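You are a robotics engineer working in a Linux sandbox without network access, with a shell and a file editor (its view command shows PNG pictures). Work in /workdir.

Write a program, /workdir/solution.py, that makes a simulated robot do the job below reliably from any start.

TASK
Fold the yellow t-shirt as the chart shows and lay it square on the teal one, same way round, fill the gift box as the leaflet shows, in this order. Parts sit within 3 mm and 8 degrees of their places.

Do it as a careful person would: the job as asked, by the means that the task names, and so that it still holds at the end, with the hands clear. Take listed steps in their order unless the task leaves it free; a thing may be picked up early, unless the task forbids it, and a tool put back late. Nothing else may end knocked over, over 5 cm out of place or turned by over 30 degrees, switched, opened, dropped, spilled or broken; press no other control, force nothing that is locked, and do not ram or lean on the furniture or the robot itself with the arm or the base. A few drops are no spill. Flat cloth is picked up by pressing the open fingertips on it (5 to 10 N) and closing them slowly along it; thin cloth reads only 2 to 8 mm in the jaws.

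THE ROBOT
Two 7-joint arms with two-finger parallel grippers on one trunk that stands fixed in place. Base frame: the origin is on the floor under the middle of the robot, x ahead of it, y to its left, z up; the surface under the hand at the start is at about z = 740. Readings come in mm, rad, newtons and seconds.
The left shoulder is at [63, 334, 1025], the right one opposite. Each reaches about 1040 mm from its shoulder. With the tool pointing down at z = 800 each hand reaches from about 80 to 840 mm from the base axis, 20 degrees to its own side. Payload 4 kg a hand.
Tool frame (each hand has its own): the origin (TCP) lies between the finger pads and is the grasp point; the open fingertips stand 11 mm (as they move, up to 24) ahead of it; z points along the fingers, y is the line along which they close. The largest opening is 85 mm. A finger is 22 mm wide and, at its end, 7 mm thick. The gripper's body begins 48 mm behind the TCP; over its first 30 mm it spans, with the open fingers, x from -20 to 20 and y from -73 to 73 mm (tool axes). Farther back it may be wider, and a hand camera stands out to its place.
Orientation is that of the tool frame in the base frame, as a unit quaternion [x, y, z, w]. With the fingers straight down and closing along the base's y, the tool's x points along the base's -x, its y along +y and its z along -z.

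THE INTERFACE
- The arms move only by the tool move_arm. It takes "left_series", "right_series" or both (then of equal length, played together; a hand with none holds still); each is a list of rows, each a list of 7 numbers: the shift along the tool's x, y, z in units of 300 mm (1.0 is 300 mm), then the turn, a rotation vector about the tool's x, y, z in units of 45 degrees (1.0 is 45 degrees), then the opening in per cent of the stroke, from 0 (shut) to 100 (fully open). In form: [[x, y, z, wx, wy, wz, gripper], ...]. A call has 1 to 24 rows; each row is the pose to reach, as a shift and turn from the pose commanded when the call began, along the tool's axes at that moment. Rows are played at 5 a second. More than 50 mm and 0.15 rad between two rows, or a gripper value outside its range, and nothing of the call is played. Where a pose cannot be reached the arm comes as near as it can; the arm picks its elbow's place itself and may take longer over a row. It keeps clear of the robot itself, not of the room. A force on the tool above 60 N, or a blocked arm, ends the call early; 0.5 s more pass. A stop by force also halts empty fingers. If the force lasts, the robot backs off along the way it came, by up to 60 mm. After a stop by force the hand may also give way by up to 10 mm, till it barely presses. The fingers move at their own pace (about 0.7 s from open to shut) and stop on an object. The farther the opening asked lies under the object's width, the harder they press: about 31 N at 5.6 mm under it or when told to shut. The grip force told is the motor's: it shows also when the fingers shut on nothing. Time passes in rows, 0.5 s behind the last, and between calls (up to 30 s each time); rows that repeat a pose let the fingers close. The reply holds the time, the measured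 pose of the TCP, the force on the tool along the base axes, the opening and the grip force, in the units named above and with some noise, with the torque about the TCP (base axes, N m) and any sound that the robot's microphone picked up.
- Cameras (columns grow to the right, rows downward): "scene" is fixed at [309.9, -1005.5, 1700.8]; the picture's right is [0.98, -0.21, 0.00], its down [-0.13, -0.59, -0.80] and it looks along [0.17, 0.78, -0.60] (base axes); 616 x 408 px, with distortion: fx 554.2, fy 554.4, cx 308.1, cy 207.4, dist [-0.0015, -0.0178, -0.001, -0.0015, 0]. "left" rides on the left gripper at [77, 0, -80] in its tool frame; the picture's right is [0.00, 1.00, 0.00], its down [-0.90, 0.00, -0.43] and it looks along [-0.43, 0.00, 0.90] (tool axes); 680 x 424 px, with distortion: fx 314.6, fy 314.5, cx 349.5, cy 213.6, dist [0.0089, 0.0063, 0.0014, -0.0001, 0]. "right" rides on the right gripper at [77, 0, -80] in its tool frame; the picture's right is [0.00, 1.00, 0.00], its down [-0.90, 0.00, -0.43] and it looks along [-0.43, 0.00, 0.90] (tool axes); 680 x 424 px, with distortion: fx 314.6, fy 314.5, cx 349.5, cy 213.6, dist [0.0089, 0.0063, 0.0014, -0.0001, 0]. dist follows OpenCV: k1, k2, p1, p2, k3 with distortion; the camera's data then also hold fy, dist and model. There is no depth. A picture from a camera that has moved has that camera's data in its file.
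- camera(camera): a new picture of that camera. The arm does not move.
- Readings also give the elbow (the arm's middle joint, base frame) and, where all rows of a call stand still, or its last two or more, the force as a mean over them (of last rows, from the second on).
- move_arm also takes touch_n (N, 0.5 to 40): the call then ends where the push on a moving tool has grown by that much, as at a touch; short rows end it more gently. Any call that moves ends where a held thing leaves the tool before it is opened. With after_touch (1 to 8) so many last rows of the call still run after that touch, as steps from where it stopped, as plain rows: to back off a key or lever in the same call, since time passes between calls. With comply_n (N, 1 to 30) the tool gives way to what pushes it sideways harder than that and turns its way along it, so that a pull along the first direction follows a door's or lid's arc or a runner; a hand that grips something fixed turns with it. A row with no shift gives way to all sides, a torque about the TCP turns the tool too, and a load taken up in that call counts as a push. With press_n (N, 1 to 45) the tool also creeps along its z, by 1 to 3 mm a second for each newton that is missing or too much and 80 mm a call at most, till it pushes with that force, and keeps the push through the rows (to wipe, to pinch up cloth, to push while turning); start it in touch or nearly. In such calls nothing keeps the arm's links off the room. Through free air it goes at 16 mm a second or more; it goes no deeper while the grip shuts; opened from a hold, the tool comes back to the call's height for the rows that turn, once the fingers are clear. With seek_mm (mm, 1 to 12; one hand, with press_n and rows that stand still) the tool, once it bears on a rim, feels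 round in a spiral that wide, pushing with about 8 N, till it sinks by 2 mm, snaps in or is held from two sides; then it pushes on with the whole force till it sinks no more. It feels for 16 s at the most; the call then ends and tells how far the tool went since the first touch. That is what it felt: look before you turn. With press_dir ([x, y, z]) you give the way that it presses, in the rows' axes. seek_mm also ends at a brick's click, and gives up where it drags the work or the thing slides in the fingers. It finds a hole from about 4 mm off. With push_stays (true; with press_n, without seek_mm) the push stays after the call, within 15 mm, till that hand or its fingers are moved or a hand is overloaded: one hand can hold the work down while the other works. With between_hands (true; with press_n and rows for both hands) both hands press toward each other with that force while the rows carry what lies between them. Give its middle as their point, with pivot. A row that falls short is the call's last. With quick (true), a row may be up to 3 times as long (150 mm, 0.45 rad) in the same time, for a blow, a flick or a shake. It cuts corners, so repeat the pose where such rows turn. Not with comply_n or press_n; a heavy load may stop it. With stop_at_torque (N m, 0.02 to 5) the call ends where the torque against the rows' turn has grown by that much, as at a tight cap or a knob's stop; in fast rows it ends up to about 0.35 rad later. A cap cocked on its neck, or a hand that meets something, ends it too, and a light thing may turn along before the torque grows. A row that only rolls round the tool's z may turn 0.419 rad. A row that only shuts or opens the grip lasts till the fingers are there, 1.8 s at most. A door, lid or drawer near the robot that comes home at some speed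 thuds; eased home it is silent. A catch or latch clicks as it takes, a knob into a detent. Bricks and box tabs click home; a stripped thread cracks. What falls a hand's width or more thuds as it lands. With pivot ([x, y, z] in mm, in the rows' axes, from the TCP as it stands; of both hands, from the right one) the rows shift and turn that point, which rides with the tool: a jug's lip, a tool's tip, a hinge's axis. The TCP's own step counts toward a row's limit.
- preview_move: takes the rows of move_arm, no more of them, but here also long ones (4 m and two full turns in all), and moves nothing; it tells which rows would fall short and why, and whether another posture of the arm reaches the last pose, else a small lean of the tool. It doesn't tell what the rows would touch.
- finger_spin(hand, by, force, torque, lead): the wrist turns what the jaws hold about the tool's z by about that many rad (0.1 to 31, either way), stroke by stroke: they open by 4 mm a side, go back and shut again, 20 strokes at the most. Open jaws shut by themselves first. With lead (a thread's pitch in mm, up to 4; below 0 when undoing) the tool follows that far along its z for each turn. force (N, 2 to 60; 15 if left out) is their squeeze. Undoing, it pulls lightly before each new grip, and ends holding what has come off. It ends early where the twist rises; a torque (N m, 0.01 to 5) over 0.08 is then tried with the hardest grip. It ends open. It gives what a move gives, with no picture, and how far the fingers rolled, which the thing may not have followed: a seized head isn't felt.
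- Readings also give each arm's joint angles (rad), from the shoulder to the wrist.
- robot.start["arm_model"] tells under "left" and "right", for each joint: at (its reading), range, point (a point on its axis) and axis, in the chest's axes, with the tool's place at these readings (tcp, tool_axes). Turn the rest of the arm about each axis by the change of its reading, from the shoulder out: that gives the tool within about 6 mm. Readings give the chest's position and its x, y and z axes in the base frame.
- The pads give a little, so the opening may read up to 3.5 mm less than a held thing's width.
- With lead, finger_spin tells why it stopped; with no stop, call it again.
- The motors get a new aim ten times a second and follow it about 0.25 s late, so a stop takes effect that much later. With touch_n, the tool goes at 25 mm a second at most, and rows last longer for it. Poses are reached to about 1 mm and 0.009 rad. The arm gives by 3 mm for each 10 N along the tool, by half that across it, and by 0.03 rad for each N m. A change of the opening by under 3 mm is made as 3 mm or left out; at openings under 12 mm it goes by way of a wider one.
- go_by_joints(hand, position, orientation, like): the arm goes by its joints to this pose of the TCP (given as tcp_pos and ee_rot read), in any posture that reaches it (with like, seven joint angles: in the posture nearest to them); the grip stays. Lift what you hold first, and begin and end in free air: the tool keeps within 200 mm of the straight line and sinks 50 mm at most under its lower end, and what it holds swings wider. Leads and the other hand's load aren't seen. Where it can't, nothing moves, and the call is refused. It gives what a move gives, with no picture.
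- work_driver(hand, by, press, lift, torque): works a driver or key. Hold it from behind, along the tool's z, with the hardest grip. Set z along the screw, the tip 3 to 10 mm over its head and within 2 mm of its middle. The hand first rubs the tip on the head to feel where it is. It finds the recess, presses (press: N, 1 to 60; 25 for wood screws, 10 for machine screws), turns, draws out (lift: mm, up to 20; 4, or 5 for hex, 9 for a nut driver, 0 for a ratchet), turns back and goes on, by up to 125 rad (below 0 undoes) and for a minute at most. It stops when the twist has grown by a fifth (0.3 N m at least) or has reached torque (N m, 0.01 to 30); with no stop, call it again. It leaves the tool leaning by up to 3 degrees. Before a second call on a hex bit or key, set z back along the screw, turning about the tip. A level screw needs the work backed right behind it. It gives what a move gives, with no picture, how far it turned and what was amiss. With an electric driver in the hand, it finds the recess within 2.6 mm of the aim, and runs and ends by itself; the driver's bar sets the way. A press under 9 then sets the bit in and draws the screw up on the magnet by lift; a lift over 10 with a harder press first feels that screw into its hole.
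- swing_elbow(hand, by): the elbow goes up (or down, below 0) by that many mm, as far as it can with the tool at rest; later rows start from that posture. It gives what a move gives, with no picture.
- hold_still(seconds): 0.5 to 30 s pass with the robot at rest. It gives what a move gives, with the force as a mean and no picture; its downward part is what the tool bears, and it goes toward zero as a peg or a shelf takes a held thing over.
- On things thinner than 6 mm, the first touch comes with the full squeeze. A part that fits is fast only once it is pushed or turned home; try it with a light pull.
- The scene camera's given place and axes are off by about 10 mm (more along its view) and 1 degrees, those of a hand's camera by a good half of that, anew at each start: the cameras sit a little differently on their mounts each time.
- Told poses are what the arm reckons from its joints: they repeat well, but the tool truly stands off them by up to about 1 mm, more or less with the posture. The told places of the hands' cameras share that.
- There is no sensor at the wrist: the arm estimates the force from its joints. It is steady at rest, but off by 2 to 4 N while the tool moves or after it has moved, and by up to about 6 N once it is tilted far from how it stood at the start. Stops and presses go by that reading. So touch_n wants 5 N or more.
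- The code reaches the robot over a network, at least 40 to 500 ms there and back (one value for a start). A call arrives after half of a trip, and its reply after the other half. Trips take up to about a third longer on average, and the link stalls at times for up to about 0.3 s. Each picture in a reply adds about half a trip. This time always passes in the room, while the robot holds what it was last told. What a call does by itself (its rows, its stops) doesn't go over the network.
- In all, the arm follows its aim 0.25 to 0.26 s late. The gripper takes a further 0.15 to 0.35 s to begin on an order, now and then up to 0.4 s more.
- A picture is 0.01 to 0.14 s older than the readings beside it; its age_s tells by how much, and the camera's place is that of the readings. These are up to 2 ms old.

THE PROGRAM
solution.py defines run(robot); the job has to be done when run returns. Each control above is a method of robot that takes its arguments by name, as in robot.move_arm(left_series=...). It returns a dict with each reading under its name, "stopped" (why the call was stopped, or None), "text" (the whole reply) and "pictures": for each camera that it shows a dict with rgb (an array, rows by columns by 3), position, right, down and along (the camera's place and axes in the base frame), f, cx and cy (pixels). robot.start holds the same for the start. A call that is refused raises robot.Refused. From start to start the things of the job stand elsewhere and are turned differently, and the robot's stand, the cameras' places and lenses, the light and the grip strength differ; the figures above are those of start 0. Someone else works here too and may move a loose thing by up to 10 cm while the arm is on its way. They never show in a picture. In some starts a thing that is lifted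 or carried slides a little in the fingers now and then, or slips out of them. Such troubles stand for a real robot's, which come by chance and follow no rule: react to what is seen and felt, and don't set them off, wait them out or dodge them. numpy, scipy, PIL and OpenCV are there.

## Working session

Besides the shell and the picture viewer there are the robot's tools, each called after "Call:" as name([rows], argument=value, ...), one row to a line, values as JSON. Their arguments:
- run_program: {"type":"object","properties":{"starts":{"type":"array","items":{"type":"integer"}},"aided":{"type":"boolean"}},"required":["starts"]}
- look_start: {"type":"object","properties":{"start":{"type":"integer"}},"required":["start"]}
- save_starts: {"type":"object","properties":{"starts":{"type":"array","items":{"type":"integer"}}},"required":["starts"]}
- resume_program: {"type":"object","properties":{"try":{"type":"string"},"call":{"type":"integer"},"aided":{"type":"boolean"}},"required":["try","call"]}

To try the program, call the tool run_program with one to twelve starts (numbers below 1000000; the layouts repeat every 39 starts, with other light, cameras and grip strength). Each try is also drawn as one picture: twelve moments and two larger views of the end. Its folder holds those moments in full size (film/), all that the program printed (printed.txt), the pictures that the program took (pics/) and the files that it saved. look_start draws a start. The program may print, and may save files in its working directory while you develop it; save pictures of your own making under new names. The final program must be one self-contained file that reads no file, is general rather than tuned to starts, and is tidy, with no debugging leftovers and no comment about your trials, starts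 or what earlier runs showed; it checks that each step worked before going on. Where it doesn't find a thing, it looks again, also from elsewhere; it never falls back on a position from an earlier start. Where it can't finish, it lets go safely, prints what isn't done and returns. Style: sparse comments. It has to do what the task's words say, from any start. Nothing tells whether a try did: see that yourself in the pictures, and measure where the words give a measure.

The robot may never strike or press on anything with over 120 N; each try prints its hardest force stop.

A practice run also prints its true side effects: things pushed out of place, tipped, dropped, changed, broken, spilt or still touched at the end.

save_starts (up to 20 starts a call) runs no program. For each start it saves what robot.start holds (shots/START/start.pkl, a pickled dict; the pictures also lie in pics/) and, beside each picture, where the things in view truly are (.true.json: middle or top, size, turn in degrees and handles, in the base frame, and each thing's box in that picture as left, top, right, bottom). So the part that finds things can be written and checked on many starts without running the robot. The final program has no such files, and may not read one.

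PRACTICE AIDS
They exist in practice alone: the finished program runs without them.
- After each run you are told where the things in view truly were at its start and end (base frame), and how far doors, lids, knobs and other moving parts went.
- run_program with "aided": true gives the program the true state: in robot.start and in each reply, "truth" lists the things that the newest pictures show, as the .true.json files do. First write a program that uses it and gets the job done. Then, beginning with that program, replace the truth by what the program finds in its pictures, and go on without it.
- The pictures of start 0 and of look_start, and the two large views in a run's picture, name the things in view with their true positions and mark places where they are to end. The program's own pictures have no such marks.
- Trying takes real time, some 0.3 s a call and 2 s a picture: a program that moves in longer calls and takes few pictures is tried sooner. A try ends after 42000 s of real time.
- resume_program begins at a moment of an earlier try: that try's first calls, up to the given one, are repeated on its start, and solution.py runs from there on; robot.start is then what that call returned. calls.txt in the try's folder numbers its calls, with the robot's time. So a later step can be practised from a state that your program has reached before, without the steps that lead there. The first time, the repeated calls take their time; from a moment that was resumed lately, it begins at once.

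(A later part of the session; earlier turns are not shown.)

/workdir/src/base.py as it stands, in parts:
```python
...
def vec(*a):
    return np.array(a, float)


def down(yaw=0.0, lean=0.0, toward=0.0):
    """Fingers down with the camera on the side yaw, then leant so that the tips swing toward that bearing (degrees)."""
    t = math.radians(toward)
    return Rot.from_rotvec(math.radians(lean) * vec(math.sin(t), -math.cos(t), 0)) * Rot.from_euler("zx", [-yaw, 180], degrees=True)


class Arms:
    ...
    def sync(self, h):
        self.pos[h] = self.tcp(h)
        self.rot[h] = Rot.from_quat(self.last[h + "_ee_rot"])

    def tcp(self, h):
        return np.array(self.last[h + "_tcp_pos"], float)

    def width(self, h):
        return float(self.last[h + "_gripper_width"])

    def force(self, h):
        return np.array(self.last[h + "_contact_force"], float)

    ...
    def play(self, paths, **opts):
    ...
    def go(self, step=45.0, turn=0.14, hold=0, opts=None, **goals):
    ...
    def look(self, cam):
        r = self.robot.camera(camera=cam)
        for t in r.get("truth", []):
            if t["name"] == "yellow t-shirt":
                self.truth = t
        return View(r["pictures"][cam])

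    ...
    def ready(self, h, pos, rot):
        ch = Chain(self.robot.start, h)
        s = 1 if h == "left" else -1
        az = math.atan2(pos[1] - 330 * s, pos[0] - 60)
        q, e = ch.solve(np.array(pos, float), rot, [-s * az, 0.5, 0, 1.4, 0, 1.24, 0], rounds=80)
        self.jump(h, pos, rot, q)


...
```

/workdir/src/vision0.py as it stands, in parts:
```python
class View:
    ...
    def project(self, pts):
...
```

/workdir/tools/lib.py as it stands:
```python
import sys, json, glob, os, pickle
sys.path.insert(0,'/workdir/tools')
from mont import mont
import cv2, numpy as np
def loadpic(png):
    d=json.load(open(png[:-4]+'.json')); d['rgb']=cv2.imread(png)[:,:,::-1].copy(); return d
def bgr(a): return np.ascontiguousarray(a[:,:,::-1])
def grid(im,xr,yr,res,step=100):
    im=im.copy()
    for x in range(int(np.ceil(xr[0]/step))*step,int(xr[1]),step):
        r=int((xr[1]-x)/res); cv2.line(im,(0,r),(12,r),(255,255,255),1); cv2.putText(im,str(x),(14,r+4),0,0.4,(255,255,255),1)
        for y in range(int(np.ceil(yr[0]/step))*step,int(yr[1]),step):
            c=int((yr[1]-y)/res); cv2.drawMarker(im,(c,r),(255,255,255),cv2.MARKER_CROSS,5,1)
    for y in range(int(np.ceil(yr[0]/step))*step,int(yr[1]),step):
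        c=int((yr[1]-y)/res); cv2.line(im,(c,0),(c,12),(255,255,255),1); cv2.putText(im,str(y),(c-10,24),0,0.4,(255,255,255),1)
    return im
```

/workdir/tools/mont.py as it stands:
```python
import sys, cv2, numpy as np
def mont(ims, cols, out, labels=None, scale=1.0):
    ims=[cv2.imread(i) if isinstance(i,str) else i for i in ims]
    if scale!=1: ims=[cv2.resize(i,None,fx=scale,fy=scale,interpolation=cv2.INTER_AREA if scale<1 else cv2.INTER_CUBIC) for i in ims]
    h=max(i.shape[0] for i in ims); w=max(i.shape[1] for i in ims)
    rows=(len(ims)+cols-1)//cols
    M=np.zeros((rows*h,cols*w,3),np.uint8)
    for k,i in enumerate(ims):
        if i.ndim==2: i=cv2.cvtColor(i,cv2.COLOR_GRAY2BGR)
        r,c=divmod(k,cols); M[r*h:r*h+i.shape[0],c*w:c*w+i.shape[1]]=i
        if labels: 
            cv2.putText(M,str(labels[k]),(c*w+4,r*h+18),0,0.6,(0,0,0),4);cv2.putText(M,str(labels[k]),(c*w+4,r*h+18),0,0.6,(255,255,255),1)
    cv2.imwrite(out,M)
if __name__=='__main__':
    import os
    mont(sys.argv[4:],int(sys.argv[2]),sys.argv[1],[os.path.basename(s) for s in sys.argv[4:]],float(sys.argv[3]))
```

```bash
cd /workdir; grep -E "real|SHORT|jump" runs/007_start0/printed.txt | cut -c1-110; python3 tools/mont.py view/a.png 3 0.9 $(ls runs/007_start0/pics/*.png | grep -v 000_ | head -12) runs/007_start0/film/11*
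```

```text
jump left [ 535.1  405.  1000.2] [535, 405, 1000] [-0.175, 0.449, -0.023, 1.428, 0.009, 1.269, 0.15] None 9.1
jump right [ 520.  -200.4 1050. ] [520, -200, 1050] [0.297, 0.408, 0.042, 1.326, -0.019, 1.405, -0.25] None 17
ready real 16.9 sim 21.1 None [ 535.   405.  1000.4] [ 1.6 -0.2  0.4] 85.3 0.1 [([[588.0, 358.0, 751.0], [614.
down real 23.8 sim 23.1 None [534.7 405.  789.7] [ 1.2 -1.2  0.8] 33.7 0.1 [([[588.0, 358.0, 751.0], [614.0, 3
SHORT stopped in row 1 (left hand): the force on the tool changed by as much as was asked; the commanded pose 
touch real 47.2 sim 25.4 stopped in row 1 (left hand): the force on the tool changed by as much as was asked; 
shut real 114.8 sim 30.0 None [536.3 405.2 768.1] [2.4 0.1 6.5] 6.1 19.8 [([[588.0, 358.0, 750.0], [614.0, 366
lift real 145.3 sim 32.0 None [534.7 405.5 897.4] [ 1.6  0.7 -1.1] 5.4 19.3 [([[571.0, 377.0, 744.0], [611.0, 
lift real 202.2 sim 35.7 None [ 602.4  381.8 1376.9] [-1.6  0.3 -0.9] 4.8 30.8 [([[706.0, 383.0, 1108.0], [603
still real 223.7 sim 37.4 None [ 602.7  381.9 1376.5] [-1.4  0.7 -1.5] 4.8 30.4 [([[696.0, 353.0, 1109.0], [64
end real 232.1 sim 37.4 None [ 602.7  381.9 1376.5] [-1.4  0.7 -1.5] 4.8 30.4 [([[696.0, 353.0, 1109.0], [640.
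```

View /workdir/view/a.png

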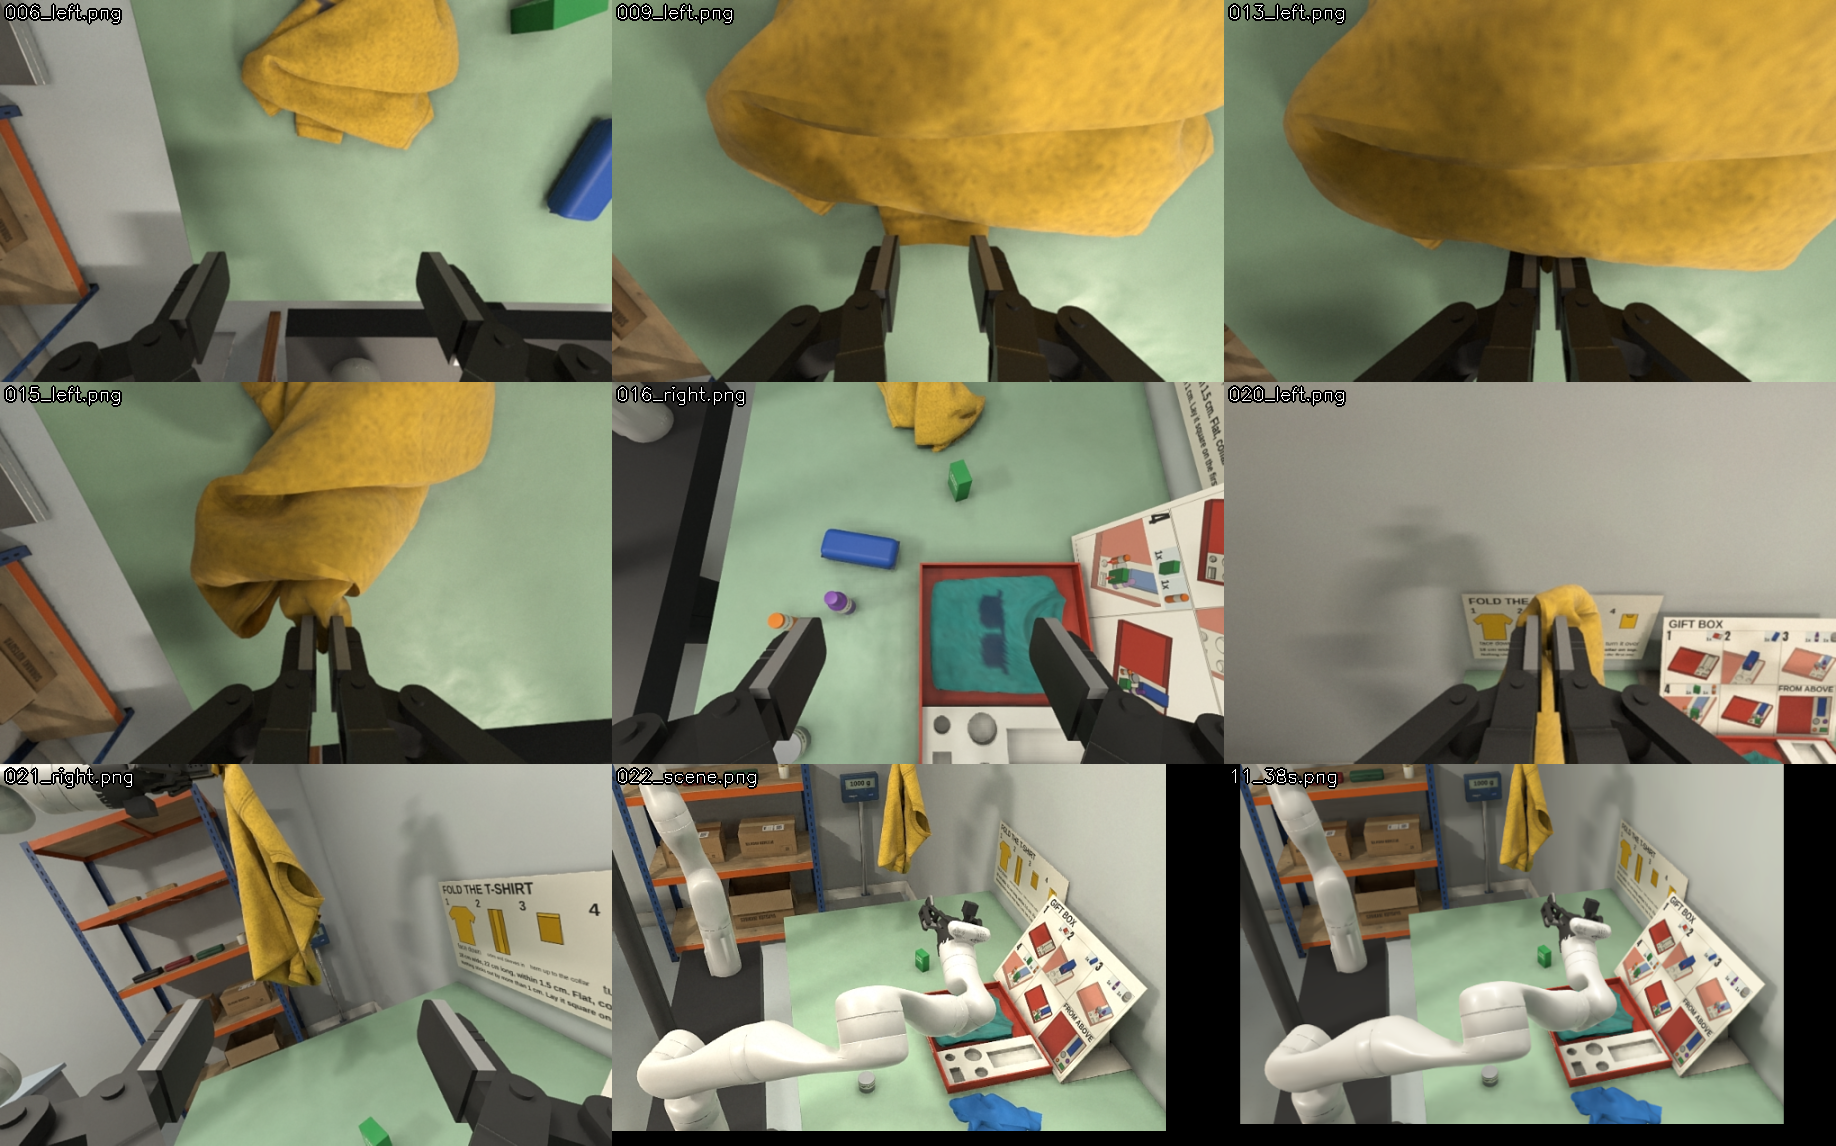

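```bash
cd /workdir; cat > tools/t3.py <<'E'
from lib import *
exec(open('src/base.py').read()+open('src/vision0.py').read()+open('src/kin.py').read())
v=View(loadpic('runs/004_start0/pics/004_left.png'))
Z,Y=np.meshgrid(np.arange(1080,760,-0.4),np.arange(620,60,-0.4),indexing='ij')
uv=v.project(np.stack([np.full_like(Z,1098),Y,Z],-1)).astype(np.float32)
a=bgr(cv2.remap(v.rgb,uv[...,0],uv[...,1],cv2.INTER_CUBIC))
b=cv2.resize(cv2.imread('runs/007_start0/pics/021_right.png')[:266,200:400],None,fx=3,fy=3,interpolation=cv2.INTER_CUBIC)
cv2.imwrite('view/a.png',np.hstack([a[:798],b]))
E
python3 tools/t3.py
```

```text
(no output)
```

View /workdir/view/a.png

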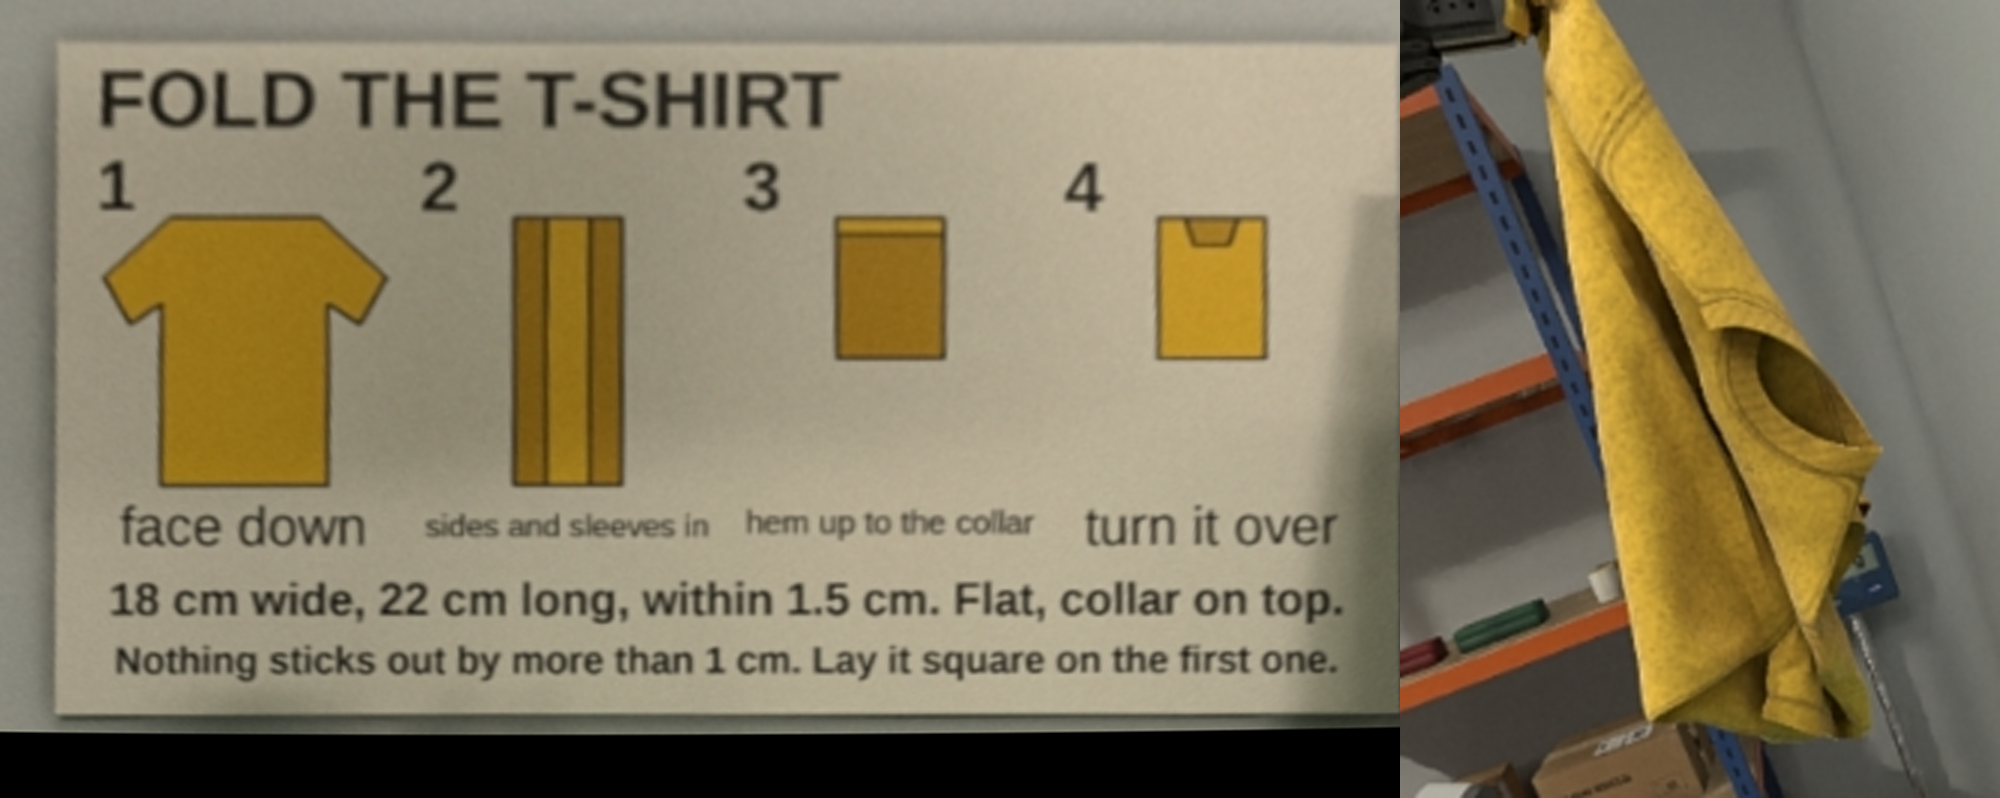

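```bash
cd /workdir; cat > src/dev.py <<'E'


T0 = time.time()


def shirt_truth(r):
    for t in r.get('truth', []):
        if t['name'] == 'yellow t-shirt':
            return t


def rep(A, tag, h='left'):
    t = shirt_truth(A.last) or {}
    print(tag, 'real', round(time.time() - T0), 'sim', A.last['time_s'], (A.last['stopped'] or '')[:30], A.tcp(h), A.force(h), A.width(h), A.last[h + '_grasp_force'],
          [[int(v) for v in c] for c in t.get('own_corners', []) + [t.get('neck', [])]], t.get('lies_open'), flush=True)


def heap_frame(robot):
    t = shirt_truth(robot.start)
    oc = np.array(t['own_corners'] + [t['neck']])[:, :2]
    c = oc.mean(0)
    d = oc[2] - oc[3]
    a = math.degrees(math.atan2(d[1], d[0])) + 45
    R = Rot.from_euler('z', a, degrees=True).as_matrix()[:2, :2]
    return (lambda p: c + R @ (np.array(p, float) - [610, 374])), a
E
cat > src/exp4.py <<'E'

def run(robot):
    A = Arms(robot)
    H, a = heap_frame(robot)
    k = {531.7: 0, 497.3: 1, 524.7: 2}[robot.start['left_tcp_pos'][0]]
    spot, yaw = [((537, 402), -10), ((528, 305), 30), ((615, 272), 0)][k]
    p = H(spot)
    A.ready('left', [*p, 950], down(yaw + a))
    A.ready('right', [520, -200, 1050], down(0))
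    A.go(right=([600, -60, 1050], down(90, 105, 90)))
    rep(A, 'ready')
    A.look('left')
    A.go(left=([*p, 850], None, 40))
    A.look('left')
    A.go(left=([*p, 772], None, 40), step=25); rep(A, 'down')
    q, r = A.pos['left'], A.rot['left']
    A.play({'left': [(q, r, g) for g in [40, 30, 20, 10, 0, 0]]}, press_n=7); rep(A, 'shut')
    A.sync('left')
    A.go(left=([*p, 950], None))
    A.look('left')
    A.go(left=([600, 380, 1380], down(0, 60, 0)), step=48); rep(A, 'lift')
    A.look('right')
    q, r = A.pos['left'], A.rot['left']
    A.play({'left': [(q + vec(0, 0, dz), r, 0) for dz in [-120, -120, 0, 0, -120, -120, 0, 0, -120, 0, 0]]}, quick=True); rep(A, 'shake')
    A.look('right')
    A.play({'left': [(q + vec(0, dy, 0), r, 0) for dy in [70, 70, -70, -70, 70, 70, -70, -70, 0, 0, 0, 0]]}, quick=True); rep(A, 'shake')
    A.look('right'); A.look('scene'); rep(A, 'end')
E
cat src/base.py src/vision0.py src/kin.py src/dev.py src/exp4.py > solution.py
```

```text
(no output)
```

Call:
run_program(starts=[0,4,10], aided=true)

```text
start 0: the program ran to its end; ended at 49 s after 17 calls; force stops 0; side effects: gb tee is still touched; picture: runs/008_start0/film.png
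truly, at the start (base frame, mm): yellow t-shirt middle [623.0, 363.0, 761.0], its own corners (two of the hem, then the upper outer ends) [[588.0, 358.0, 751.0], [614.0, 366.0, 741.0], [649.0, 314.0, 741.0], [543.0, 419.0, 741.0]], the middle of its top edge [657.0, 413.0, 743.0], 22% lying open; small glasses case middle [489.0, 62.0, 759.0], turned 80.0 degrees; strap tin middle [408.0, -231.0, 757.0], turned 86.0 degrees; lens mist bottle middle [468.0, -32.0, 783.0], turned -149.0 degrees; sun stick middle [384.0, -60.0, 771.0], turned 2.0 degrees; wipes box middle [658.0, 183.0, 770.0], turned -71.0 degrees; folded teal t-shirt middle [717.0, -75.0, 754.0], turned -90.0 degrees; gift box middle [720.0, -130.0, 754.0], turned -90.0 degrees
truly, at the end (base frame, mm): yellow t-shirt middle [628.0, 390.0, 1127.0], its own corners (two of the hem, then the upper outer ends) [[660.0, 368.0, 1073.0], [644.0, 405.0, 919.0], [616.0, 355.0, 923.0], [622.0, 387.0, 1350.0]], the middle of its top edge [705.0, 388.0, 1127.0], 11% lying open; small glasses case middle [489.0, 62.0, 759.0], turned 80.0 degrees; strap tin middle [408.0, -231.0, 757.0], turned 86.0 degrees; lens mist bottle middle [468.0, -32.0, 783.0], turned -149.0 degrees; sun stick middle [384.0, -60.0, 771.0], turned 2.0 degrees; wipes box middle [658.0, 183.0, 770.0], turned -71.0 degrees; folded teal t-shirt middle [717.0, -75.0, 754.0], turned -90.0 degrees; gift box middle [720.0, -130.0, 754.0], turned -90.0 degrees; gift box leaflet middle [951.0, -120.0, 873.0], turned -90.0 degrees; blue cloth middle [666.0, -392.0, 762.0], its own corners [[679.0, -445.0, 740.0], [778.0, -397.0, 740.0], [721.0, -446.0, 771.0], [630.0, -325.0, 740.0]], 20% lying open
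jump left [537.1 402.1 950.3] [np.float64(537.0681198925165), np.float64(401.6537178683926), 950] [-0.197, 0.496, -0.072, 1.522, 0.042, 1.127, 0.284] None 9.5
jump right [ 519.7 -200.1 1050.5] [520, -200, 1050] [0.297, 0.408, 0.042, 1.325, -0.021, 1.41, -0.25] None 18.1
ready real 17 sim 22.4  [537.1 401.8 950.5] [ 1.7 -1.   0.7] 85.3 0.1 [[588, 358, 751], [614, 366, 741], [649, 314, 741], [543, 419, 741], [657, 413, 743]] 0.22
down real 26 sim 25.7  [536.9 401.2 771.5] [ 1.5 -0.4  1.4] 33.7 0.0 [[588, 358, 750], [614, 366, 741], [649, 314, 741], [543, 419, 741], [657, 413, 743]] 0.22
shut real 145 sim 33.7  [538.3 401.9 767.9] [1.8 1.1 6.5] 6.5 6.7 [[588, 358, 750], [614, 366, 741], [649, 314, 741], [542, 407, 740], [656, 413, 743]] 0.22
lift real 215 sim 38.9  [ 603.2  382.2 1375.3] [-0.1  0.8 -0.2] 6.1 4.0 [[670, 333, 1088], [667, 426, 934], [625, 337, 940], [627, 389, 1353], [716, 349, 1143]] 0.15
shake real 272 sim 43.3  [ 602.7  381.9 1375.8] [-1.4 -1.   0.4] 5.4 3.3 [[655, 351, 1074], [656, 412, 922], [611, 347, 925], [623, 387, 1350], [703, 366, 1127]] 0.12
shake real 327 sim 48.2  [ 602.6  381.9 1375.8] [-0.4  1.4  0.5] 5.4 3.9 [[653, 316, 1082], [642, 404, 915], [619, 285, 932], [622, 386, 1350], [701, 345, 1129]] 0.13
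end real 333 sim 48.2  [ 602.6  381.9 1375.8] [-0.4  1.4  0.5] 5.4 3.9 [[653, 316, 1082], [642, 404, 915], [619, 285, 932], [622, 386, 1350], [701, 345, 1129]] 0.13

start 4: the program ran to its end; ended at 48 s after 17 calls; force stops 0; side effects: gb tee is still touched; picture: runs/008_start4/film.png
truly, at the start (base frame, mm): yellow t-shirt middle [681.0, 395.0, 761.0], its own corners (two of the hem, then the upper outer ends) [[645.0, 391.0, 750.0], [671.0, 398.0, 741.0], [704.0, 344.0, 741.0], [604.0, 455.0, 741.0]], the middle of its top edge [717.0, 443.0, 743.0], 22% lying open; small glasses case middle [520.0, 160.0, 759.0], turned -14.0 degrees; strap tin middle [481.0, -353.0, 757.0], turned 14.0 degrees; lens mist bottle middle [381.0, -183.0, 783.0], turned 155.0 degrees; sun stick middle [514.0, -136.0, 771.0], turned 111.0 degrees; wipes box middle [524.0, -195.0, 770.0], turned 111.0 degrees; gift box middle [720.0, -130.0, 754.0], turned -90.0 degrees; blue cloth middle [666.0, -392.0, 762.0], its own corners [[679.0, -445.0, 740.0], [778.0, -397.0, 740.0], [721.0, -446.0, 771.0], [630.0, -325.0, 740.0]], 20% lying open; folded teal t-shirt middle [717.0, -75.0, 754.0], turned -90.0 degrees
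truly, at the end (base frame, mm): yellow t-shirt middle [653.0, 395.0, 1181.0], its own corners (two of the hem, then the upper outer ends) [[633.0, 366.0, 1317.0], [604.0, 321.0, 1236.0], [680.0, 355.0, 1014.0], [598.0, 401.0, 1040.0]], the middle of its top edge [617.0, 407.0, 1014.0], 12% lying open; small glasses case middle [520.0, 160.0, 759.0], turned -14.0 degrees; strap tin middle [481.0, -353.0, 757.0], turned 14.0 degrees; lens mist bottle middle [381.0, -183.0, 783.0], turned 155.0 degrees; sun stick middle [514.0, -136.0, 771.0], turned 111.0 degrees; wipes box middle [524.0, -195.0, 770.0], turned 111.0 degrees; folded teal t-shirt middle [717.0, -75.0, 754.0], turned -90.0 degrees; gift box middle [720.0, -130.0, 754.0], turned -90.0 degrees; gift box leaflet middle [951.0, -120.0, 873.0], turned -90.0 degrees; blue cloth middle [666.0, -392.0, 762.0], its own corners [[679.0, -445.0, 740.0], [778.0, -397.0, 740.0], [721.0, -446.0, 771.0], [630.0, -325.0, 740.0]], 20% lying open
jump left [582.6 341.6 949.7] [np.float64(582.7189258076991), np.float64(341.56265820030706), 950] [0.045, 0.581, 0.12, 1.372, -0.072, 1.194, -0.387] None 9.8
jump right [ 519.7 -200.  1050. ] [520, -200, 1050] [0.291, 0.407, 0.031, 1.328, -0.014, 1.403, -0.26] None 18.5
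ready real 17 sim 22.8  [582.5 341.5 950. ] [-0.2  0.6  1.3] 85.3 0.0 [[645, 391, 750], [671, 398, 741], [704, 344, 741], [604, 455, 741], [717, 443, 743]] 0.22
down real 25 sim 26.4  [582.9 342.  771.7] [-0.5  1.9  1.3] 34.4 0.1 [[645, 391, 750], [671, 398, 741], [704, 344, 741], [604, 455, 741], [717, 443, 743]] 0.22
shut real 119 sim 33.8  [584.6 341.3 766.8] [-1.7  1.3  8.1] 3.6 41.8 [[645, 390, 750], [671, 398, 741], [704, 344, 741], [600, 450, 741], [716, 443, 743]] 0.22
lift real 174 sim 38.4  [ 600.9  379.9 1375.4] [-0.1  1.7 -2.2] 3.6 41.6 [[637, 370, 1318], [587, 330, 1244], [656, 299, 1025], [571, 367, 1051], [590, 371, 1021]] 0.1
shake real 224 sim 42.8  [ 600.6  378.6 1375.8] [ 0.8  3.  -1.6] 3.6 41.3 [[637, 365, 1316], [596, 321, 1239], [673, 315, 1019], [582, 383, 1044], [604, 385, 1015]] 0.11
shake real 280 sim 47.6  [ 600.7  378.4 1375.7] [ 0.4  1.1 -1.4] 3.6 40.4 [[633, 356, 1319], [596, 303, 1246], [663, 266, 1031], [572, 333, 1048], [592, 328, 1020]] 0.1
end real 284 sim 47.6  [ 600.7  378.4 1375.7] [ 0.4  1.1 -1.4] 3.6 40.4 [[633, 356, 1319], [596, 303, 1246], [663, 266, 1031], [572, 333, 1048], [592, 328, 1020]] 0.1

start 10: the program ran to its end; ended at 49 s after 17 calls; force stops 0; side effects: gb tee is still touched; picture: runs/008_start10/film.png
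truly, at the start (base frame, mm): yellow t-shirt middle [632.0, 412.0, 761.0], its own corners (two of the hem, then the upper outer ends) [[597.0, 405.0, 750.0], [622.0, 414.0, 741.0], [659.0, 363.0, 741.0], [549.0, 465.0, 741.0]], the middle of its top edge [663.0, 463.0, 743.0], 23% lying open; small glasses case middle [470.0, 75.0, 759.0], turned 51.0 degrees; strap tin middle [523.0, -144.0, 757.0], turned 76.0 degrees; lens mist bottle middle [499.0, -277.0, 783.0], turned 179.0 degrees; sun stick middle [456.0, -207.0, 771.0], turned 92.0 degrees; wipes box middle [636.0, 191.0, 770.0], turned 70.0 degrees; gift box middle [720.0, -80.0, 754.0], turned -90.0 degrees; folded teal t-shirt middle [717.0, -25.0, 754.0], turned -90.0 degrees; blue cloth middle [666.0, -342.0, 762.0], its own corners [[679.0, -395.0, 740.0], [778.0, -347.0, 740.0], [721.0, -396.0, 771.0], [630.0, -275.0, 740.0]], 20% lying open
truly, at the end (base frame, mm): yellow t-shirt middle [644.0, 391.0, 1219.0], its own corners (two of the hem, then the upper outer ends) [[682.0, 408.0, 1050.0], [703.0, 401.0, 1256.0], [642.0, 329.0, 1301.0], [620.0, 385.0, 995.0]], the middle of its top edge [672.0, 417.0, 1174.0], 9% lying open; small glasses case middle [470.0, 75.0, 759.0], turned 51.0 degrees; strap tin middle [523.0, -144.0, 757.0], turned 76.0 degrees; lens mist bottle middle [499.0, -277.0, 783.0], turned 179.0 degrees; wipes box middle [636.0, 191.0, 770.0], turned 70.0 degrees; folded teal t-shirt middle [717.0, -25.0, 754.0], turned -90.0 degrees; gift box middle [720.0, -80.0, 754.0], turned -90.0 degrees; blue cloth middle [666.0, -342.0, 762.0], its own corners [[679.0, -395.0, 740.0], [778.0, -347.0, 740.0], [721.0, -396.0, 771.0], [630.0, -275.0, 740.0]], 20% lying open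; gift box leaflet middle [951.0, -70.0, 873.0], turned -90.0 degrees
jump left [627.1 320.7 949.9] [np.float64(626.8427628216091), np.float64(320.26109128912003), 950] [0.017, 0.688, 0.005, 1.176, -0.003, 1.281, -0.045] None 8.4
jump right [ 520.1 -199.6 1050.3] [520, -200, 1050] [0.295, 0.408, 0.038, 1.325, -0.019, 1.407, -0.251] None 17.4
ready real 17 sim 22.1  [627.  320.7 950.2] [-0.4  1.4  1.4] 85.3 0.1 [[597, 405, 750], [622, 414, 741], [659, 363, 741], [549, 465, 741], [663, 463, 743]] 0.23
down real 29 sim 27.4  [627.1 320.6 772.9] [-0.1  0.2  2.7] 34.5 0.1 [[597, 405, 750], [622, 414, 741], [659, 363, 741], [549, 464, 741], [664, 462, 743]] 0.23
shut real 86 sim 30.9  [627.9 320.9 770.9] [0.3 0.9 7. ] 6.1 24.3 [[597, 400, 749], [623, 409, 741], [660, 356, 741], [551, 459, 741], [666, 454, 743]] 0.22
lift real 165 sim 36.6  [ 601.4  382.2 1376.2] [ 1.   0.9 -0.4] 5.5 23.1 [[680, 417, 1054], [718, 402, 1268], [654, 344, 1303], [601, 409, 998], [699, 407, 1183]] 0.09
shake real 229 sim 41.7  [ 600.3  382.2 1377.3] [-0.2  0.8 -0.3] 5.5 23.2 [[675, 403, 1051], [702, 404, 1257], [643, 333, 1300], [607, 384, 997], [667, 421, 1173]] 0.09
shake real 295 sim 47.4  [ 601.4  381.7 1376.8] [1.1 0.9 1.1] 5.5 22.3 [[670, 376, 1049], [701, 398, 1255], [642, 326, 1304], [585, 343, 1002], [668, 401, 1172]] 0.1
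end real 308 sim 47.4  [ 601.4  381.7 1376.8] [1.1 0.9 1.1] 5.5 22.3 [[670, 376, 1049], [701, 398, 1255], [642, 326, 1304], [585, 343, 1002], [668, 401, 1172]] 0.1
```

```bash
cd /workdir; python3 - <<'E'
import sys; sys.path.insert(0,'tools')
from lib import *
ims=[]
for s in (0,4,10):
    fs=sorted(glob.glob(f'runs/008_start{s}/pics/*.png'))[3:]
    L=[f for f in fs if 'left' in f]; R=[f for f in fs if 'right' in f]
    row=[cv2.imread(f)[:,120:560] for f in L[1:3]]+[cv2.imread(f)[:,170:510] for f in R]
    ims.append(np.hstack(row))
cv2.imwrite('view/a.png',np.vstack(ims))
E
```

```text
(no output)
```

View /workdir/view/a.png

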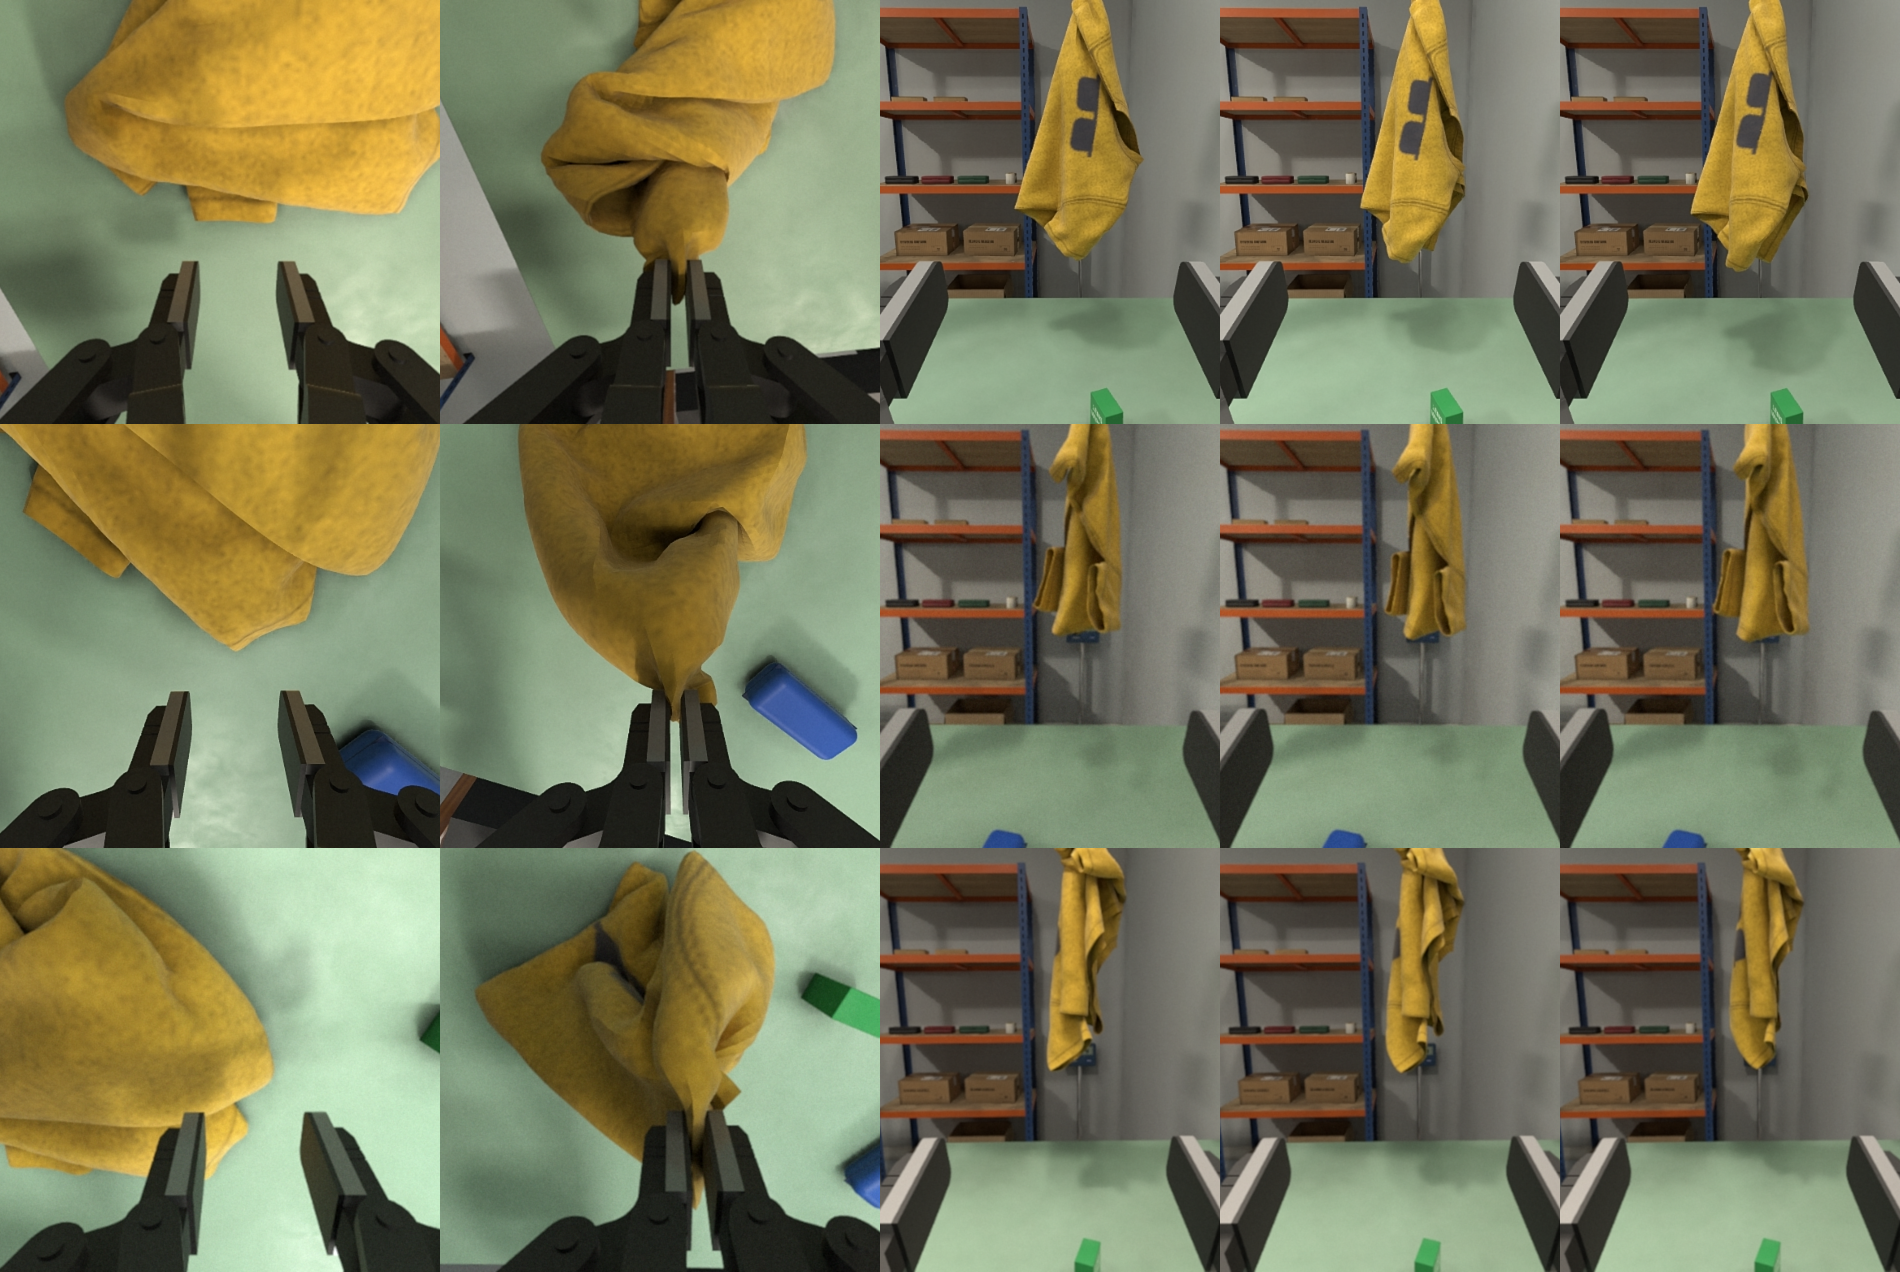

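```bash
cd /workdir; cat runs/008_start0/calls.txt | tr '\n' ';'; cat > src/exp5.py <<'E'

def run(robot):
    A = Arms(robot)
    A.grip['left']=0
    rep(A,'start')
    A.go(left=([560, 330, 1380], down(0, 45, 0)), right=([600, 0, 1030], down(90, 105, 90)),hold=2)
    for k in range(1,6):
        A.look('right')
        t=[0,-40,-80,-40,40,90][k]
        A.go(left=([560, 330, 1380], down(t*1.7, 45, t*0.4)),hold=2)
        rep(A,'turn')
    A.look('right')
E
cat src/base.py src/vision0.py src/kin.py src/dev.py src/exp5.py > solution.py
```

```text
1 9.5 s go_by_joints;2 18.1 s go_by_joints;3 22.4 s move_arm;4 22.5 s camera;5 23.8 s move_arm;6 23.9 s camera;7 25.7 s move_arm;8 33.7 s move_arm;9 36.1 s move_arm;10 36.2 s camera;11 38.9 s move_arm;12 39.1 s camera;13 43.3 s move_arm;14 43.5 s camera;15 48.2 s move_arm;16 48.4 s camera;17 48.6 s camera;
```

Call:
resume_program(try="runs/008_start0", call=17, aided=true)

```text
start 0: the program ran to its end; ended at 69 s after 12 calls; force stops 0; side effects: gb tee is still touched; picture: runs/009_start0/film.png
truly, at the start (base frame, mm): yellow t-shirt middle [623.0, 363.0, 761.0], its own corners (two of the hem, then the upper outer ends) [[588.0, 358.0, 751.0], [614.0, 366.0, 741.0], [649.0, 314.0, 741.0], [543.0, 419.0, 741.0]], the middle of its top edge [657.0, 413.0, 743.0], 22% lying open; small glasses case middle [489.0, 62.0, 759.0], turned 80.0 degrees; strap tin middle [408.0, -231.0, 757.0], turned 86.0 degrees; lens mist bottle middle [468.0, -32.0, 783.0], turned -149.0 degrees; sun stick middle [384.0, -60.0, 771.0], turned 2.0 degrees; wipes box middle [658.0, 183.0, 770.0], turned -71.0 degrees; folded teal t-shirt middle [717.0, -75.0, 754.0], turned -90.0 degrees; gift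 box middle [720.0, -130.0, 754.0], turned -90.0 degrees
truly, at the end (base frame, mm): yellow t-shirt middle [584.0, 338.0, 1121.0], its own corners (two of the hem, then the upper outer ends) [[609.0, 370.0, 1069.0], [546.0, 349.0, 913.0], [628.0, 332.0, 917.0], [600.0, 319.0, 1354.0]], the middle of its top edge [581.0, 410.0, 1119.0], 11% lying open; small glasses case middle [489.0, 62.0, 759.0], turned 80.0 degrees; strap tin middle [408.0, -231.0, 757.0], turned 86.0 degrees; lens mist bottle middle [468.0, -32.0, 783.0], turned -149.0 degrees; sun stick middle [384.0, -60.0, 771.0], turned 2.0 degrees; wipes box middle [658.0, 183.0, 770.0], turned -71.0 degrees; folded teal t-shirt middle [717.0, -75.0, 754.0], turned -90.0 degrees; gift box middle [720.0, -130.0, 754.0], turned -90.0 degrees; gift box leaflet middle [951.0, -120.0, 873.0], turned -90.0 degrees
start real 346 sim 48.6  [ 602.6  382.3 1375.7] [-0.4  1.4  0.6] 5.4 3.6 [[656, 347, 1075], [646, 369, 920], [609, 324, 929], [622, 387, 1350], [704, 370, 1127]] 0.12
turn real 400 sim 54.5  [ 559.9  329.7 1380.5] [-1.   0.4 -0.3] 3.1 31.5 [[562, 293, 1070], [624, 327, 914], [541, 328, 917], [578, 339, 1348], [595, 255, 1119]] 0.12
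turn real 429 sim 57.6  [ 559.9  329.6 1380.5] [-1.  -0.6 -0.4] 2.7 30.8 [[554, 344, 1070], [578, 284, 914], [594, 363, 916], [594, 337, 1351], [511, 317, 1115]] 0.12
turn real 454 sim 60.6  [ 560.   329.9 1380.6] [-0.6  0.5 -0.4] 2.7 30.8 [[560, 288, 1069], [623, 319, 912], [539, 322, 915], [574, 346, 1344], [586, 248, 1120]] 0.12
turn real 492 sim 65.0  [ 560.2  330.1 1380. ] [-0.7  0.5 -1.1] 2.4 30.8 [[620, 343, 1066], [552, 363, 910], [614, 304, 914], [573, 311, 1346], [621, 394, 1119]] 0.12
turn real 528 sim 68.6  [ 560.4  329.9 1380.4] [0.6 0.  0.9] 2.4 30.5 [[608, 371, 1069], [546, 349, 913], [627, 333, 917], [600, 319, 1354], [580, 410, 1119]] 0.11
```

```bash
ls /workdir/runs
```

```text
002_start1
004_start0
005_start0
006_start0
007_start0
008_start0
008_start10
008_start4
009_start0
```

```bash
cd /workdir; python3 - <<'E'
import sys; sys.path.insert(0,'tools')
from lib import *
fs=sorted(glob.glob(f'runs/009_start0/pics/*right.png')); print(fs)
mont([cv2.imread(f)[:290,200:420] for f in fs[-6:]],3,'view/a.png',None,2.5)
E
```

```text
['runs/009_start0/pics/026_right.png', 'runs/009_start0/pics/029_right.png', 'runs/009_start0/pics/031_right.png', 'runs/009_start0/pics/034_right.png', 'runs/009_start0/pics/036_right.png', 'runs/009_start0/pics/039_right.png']
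```

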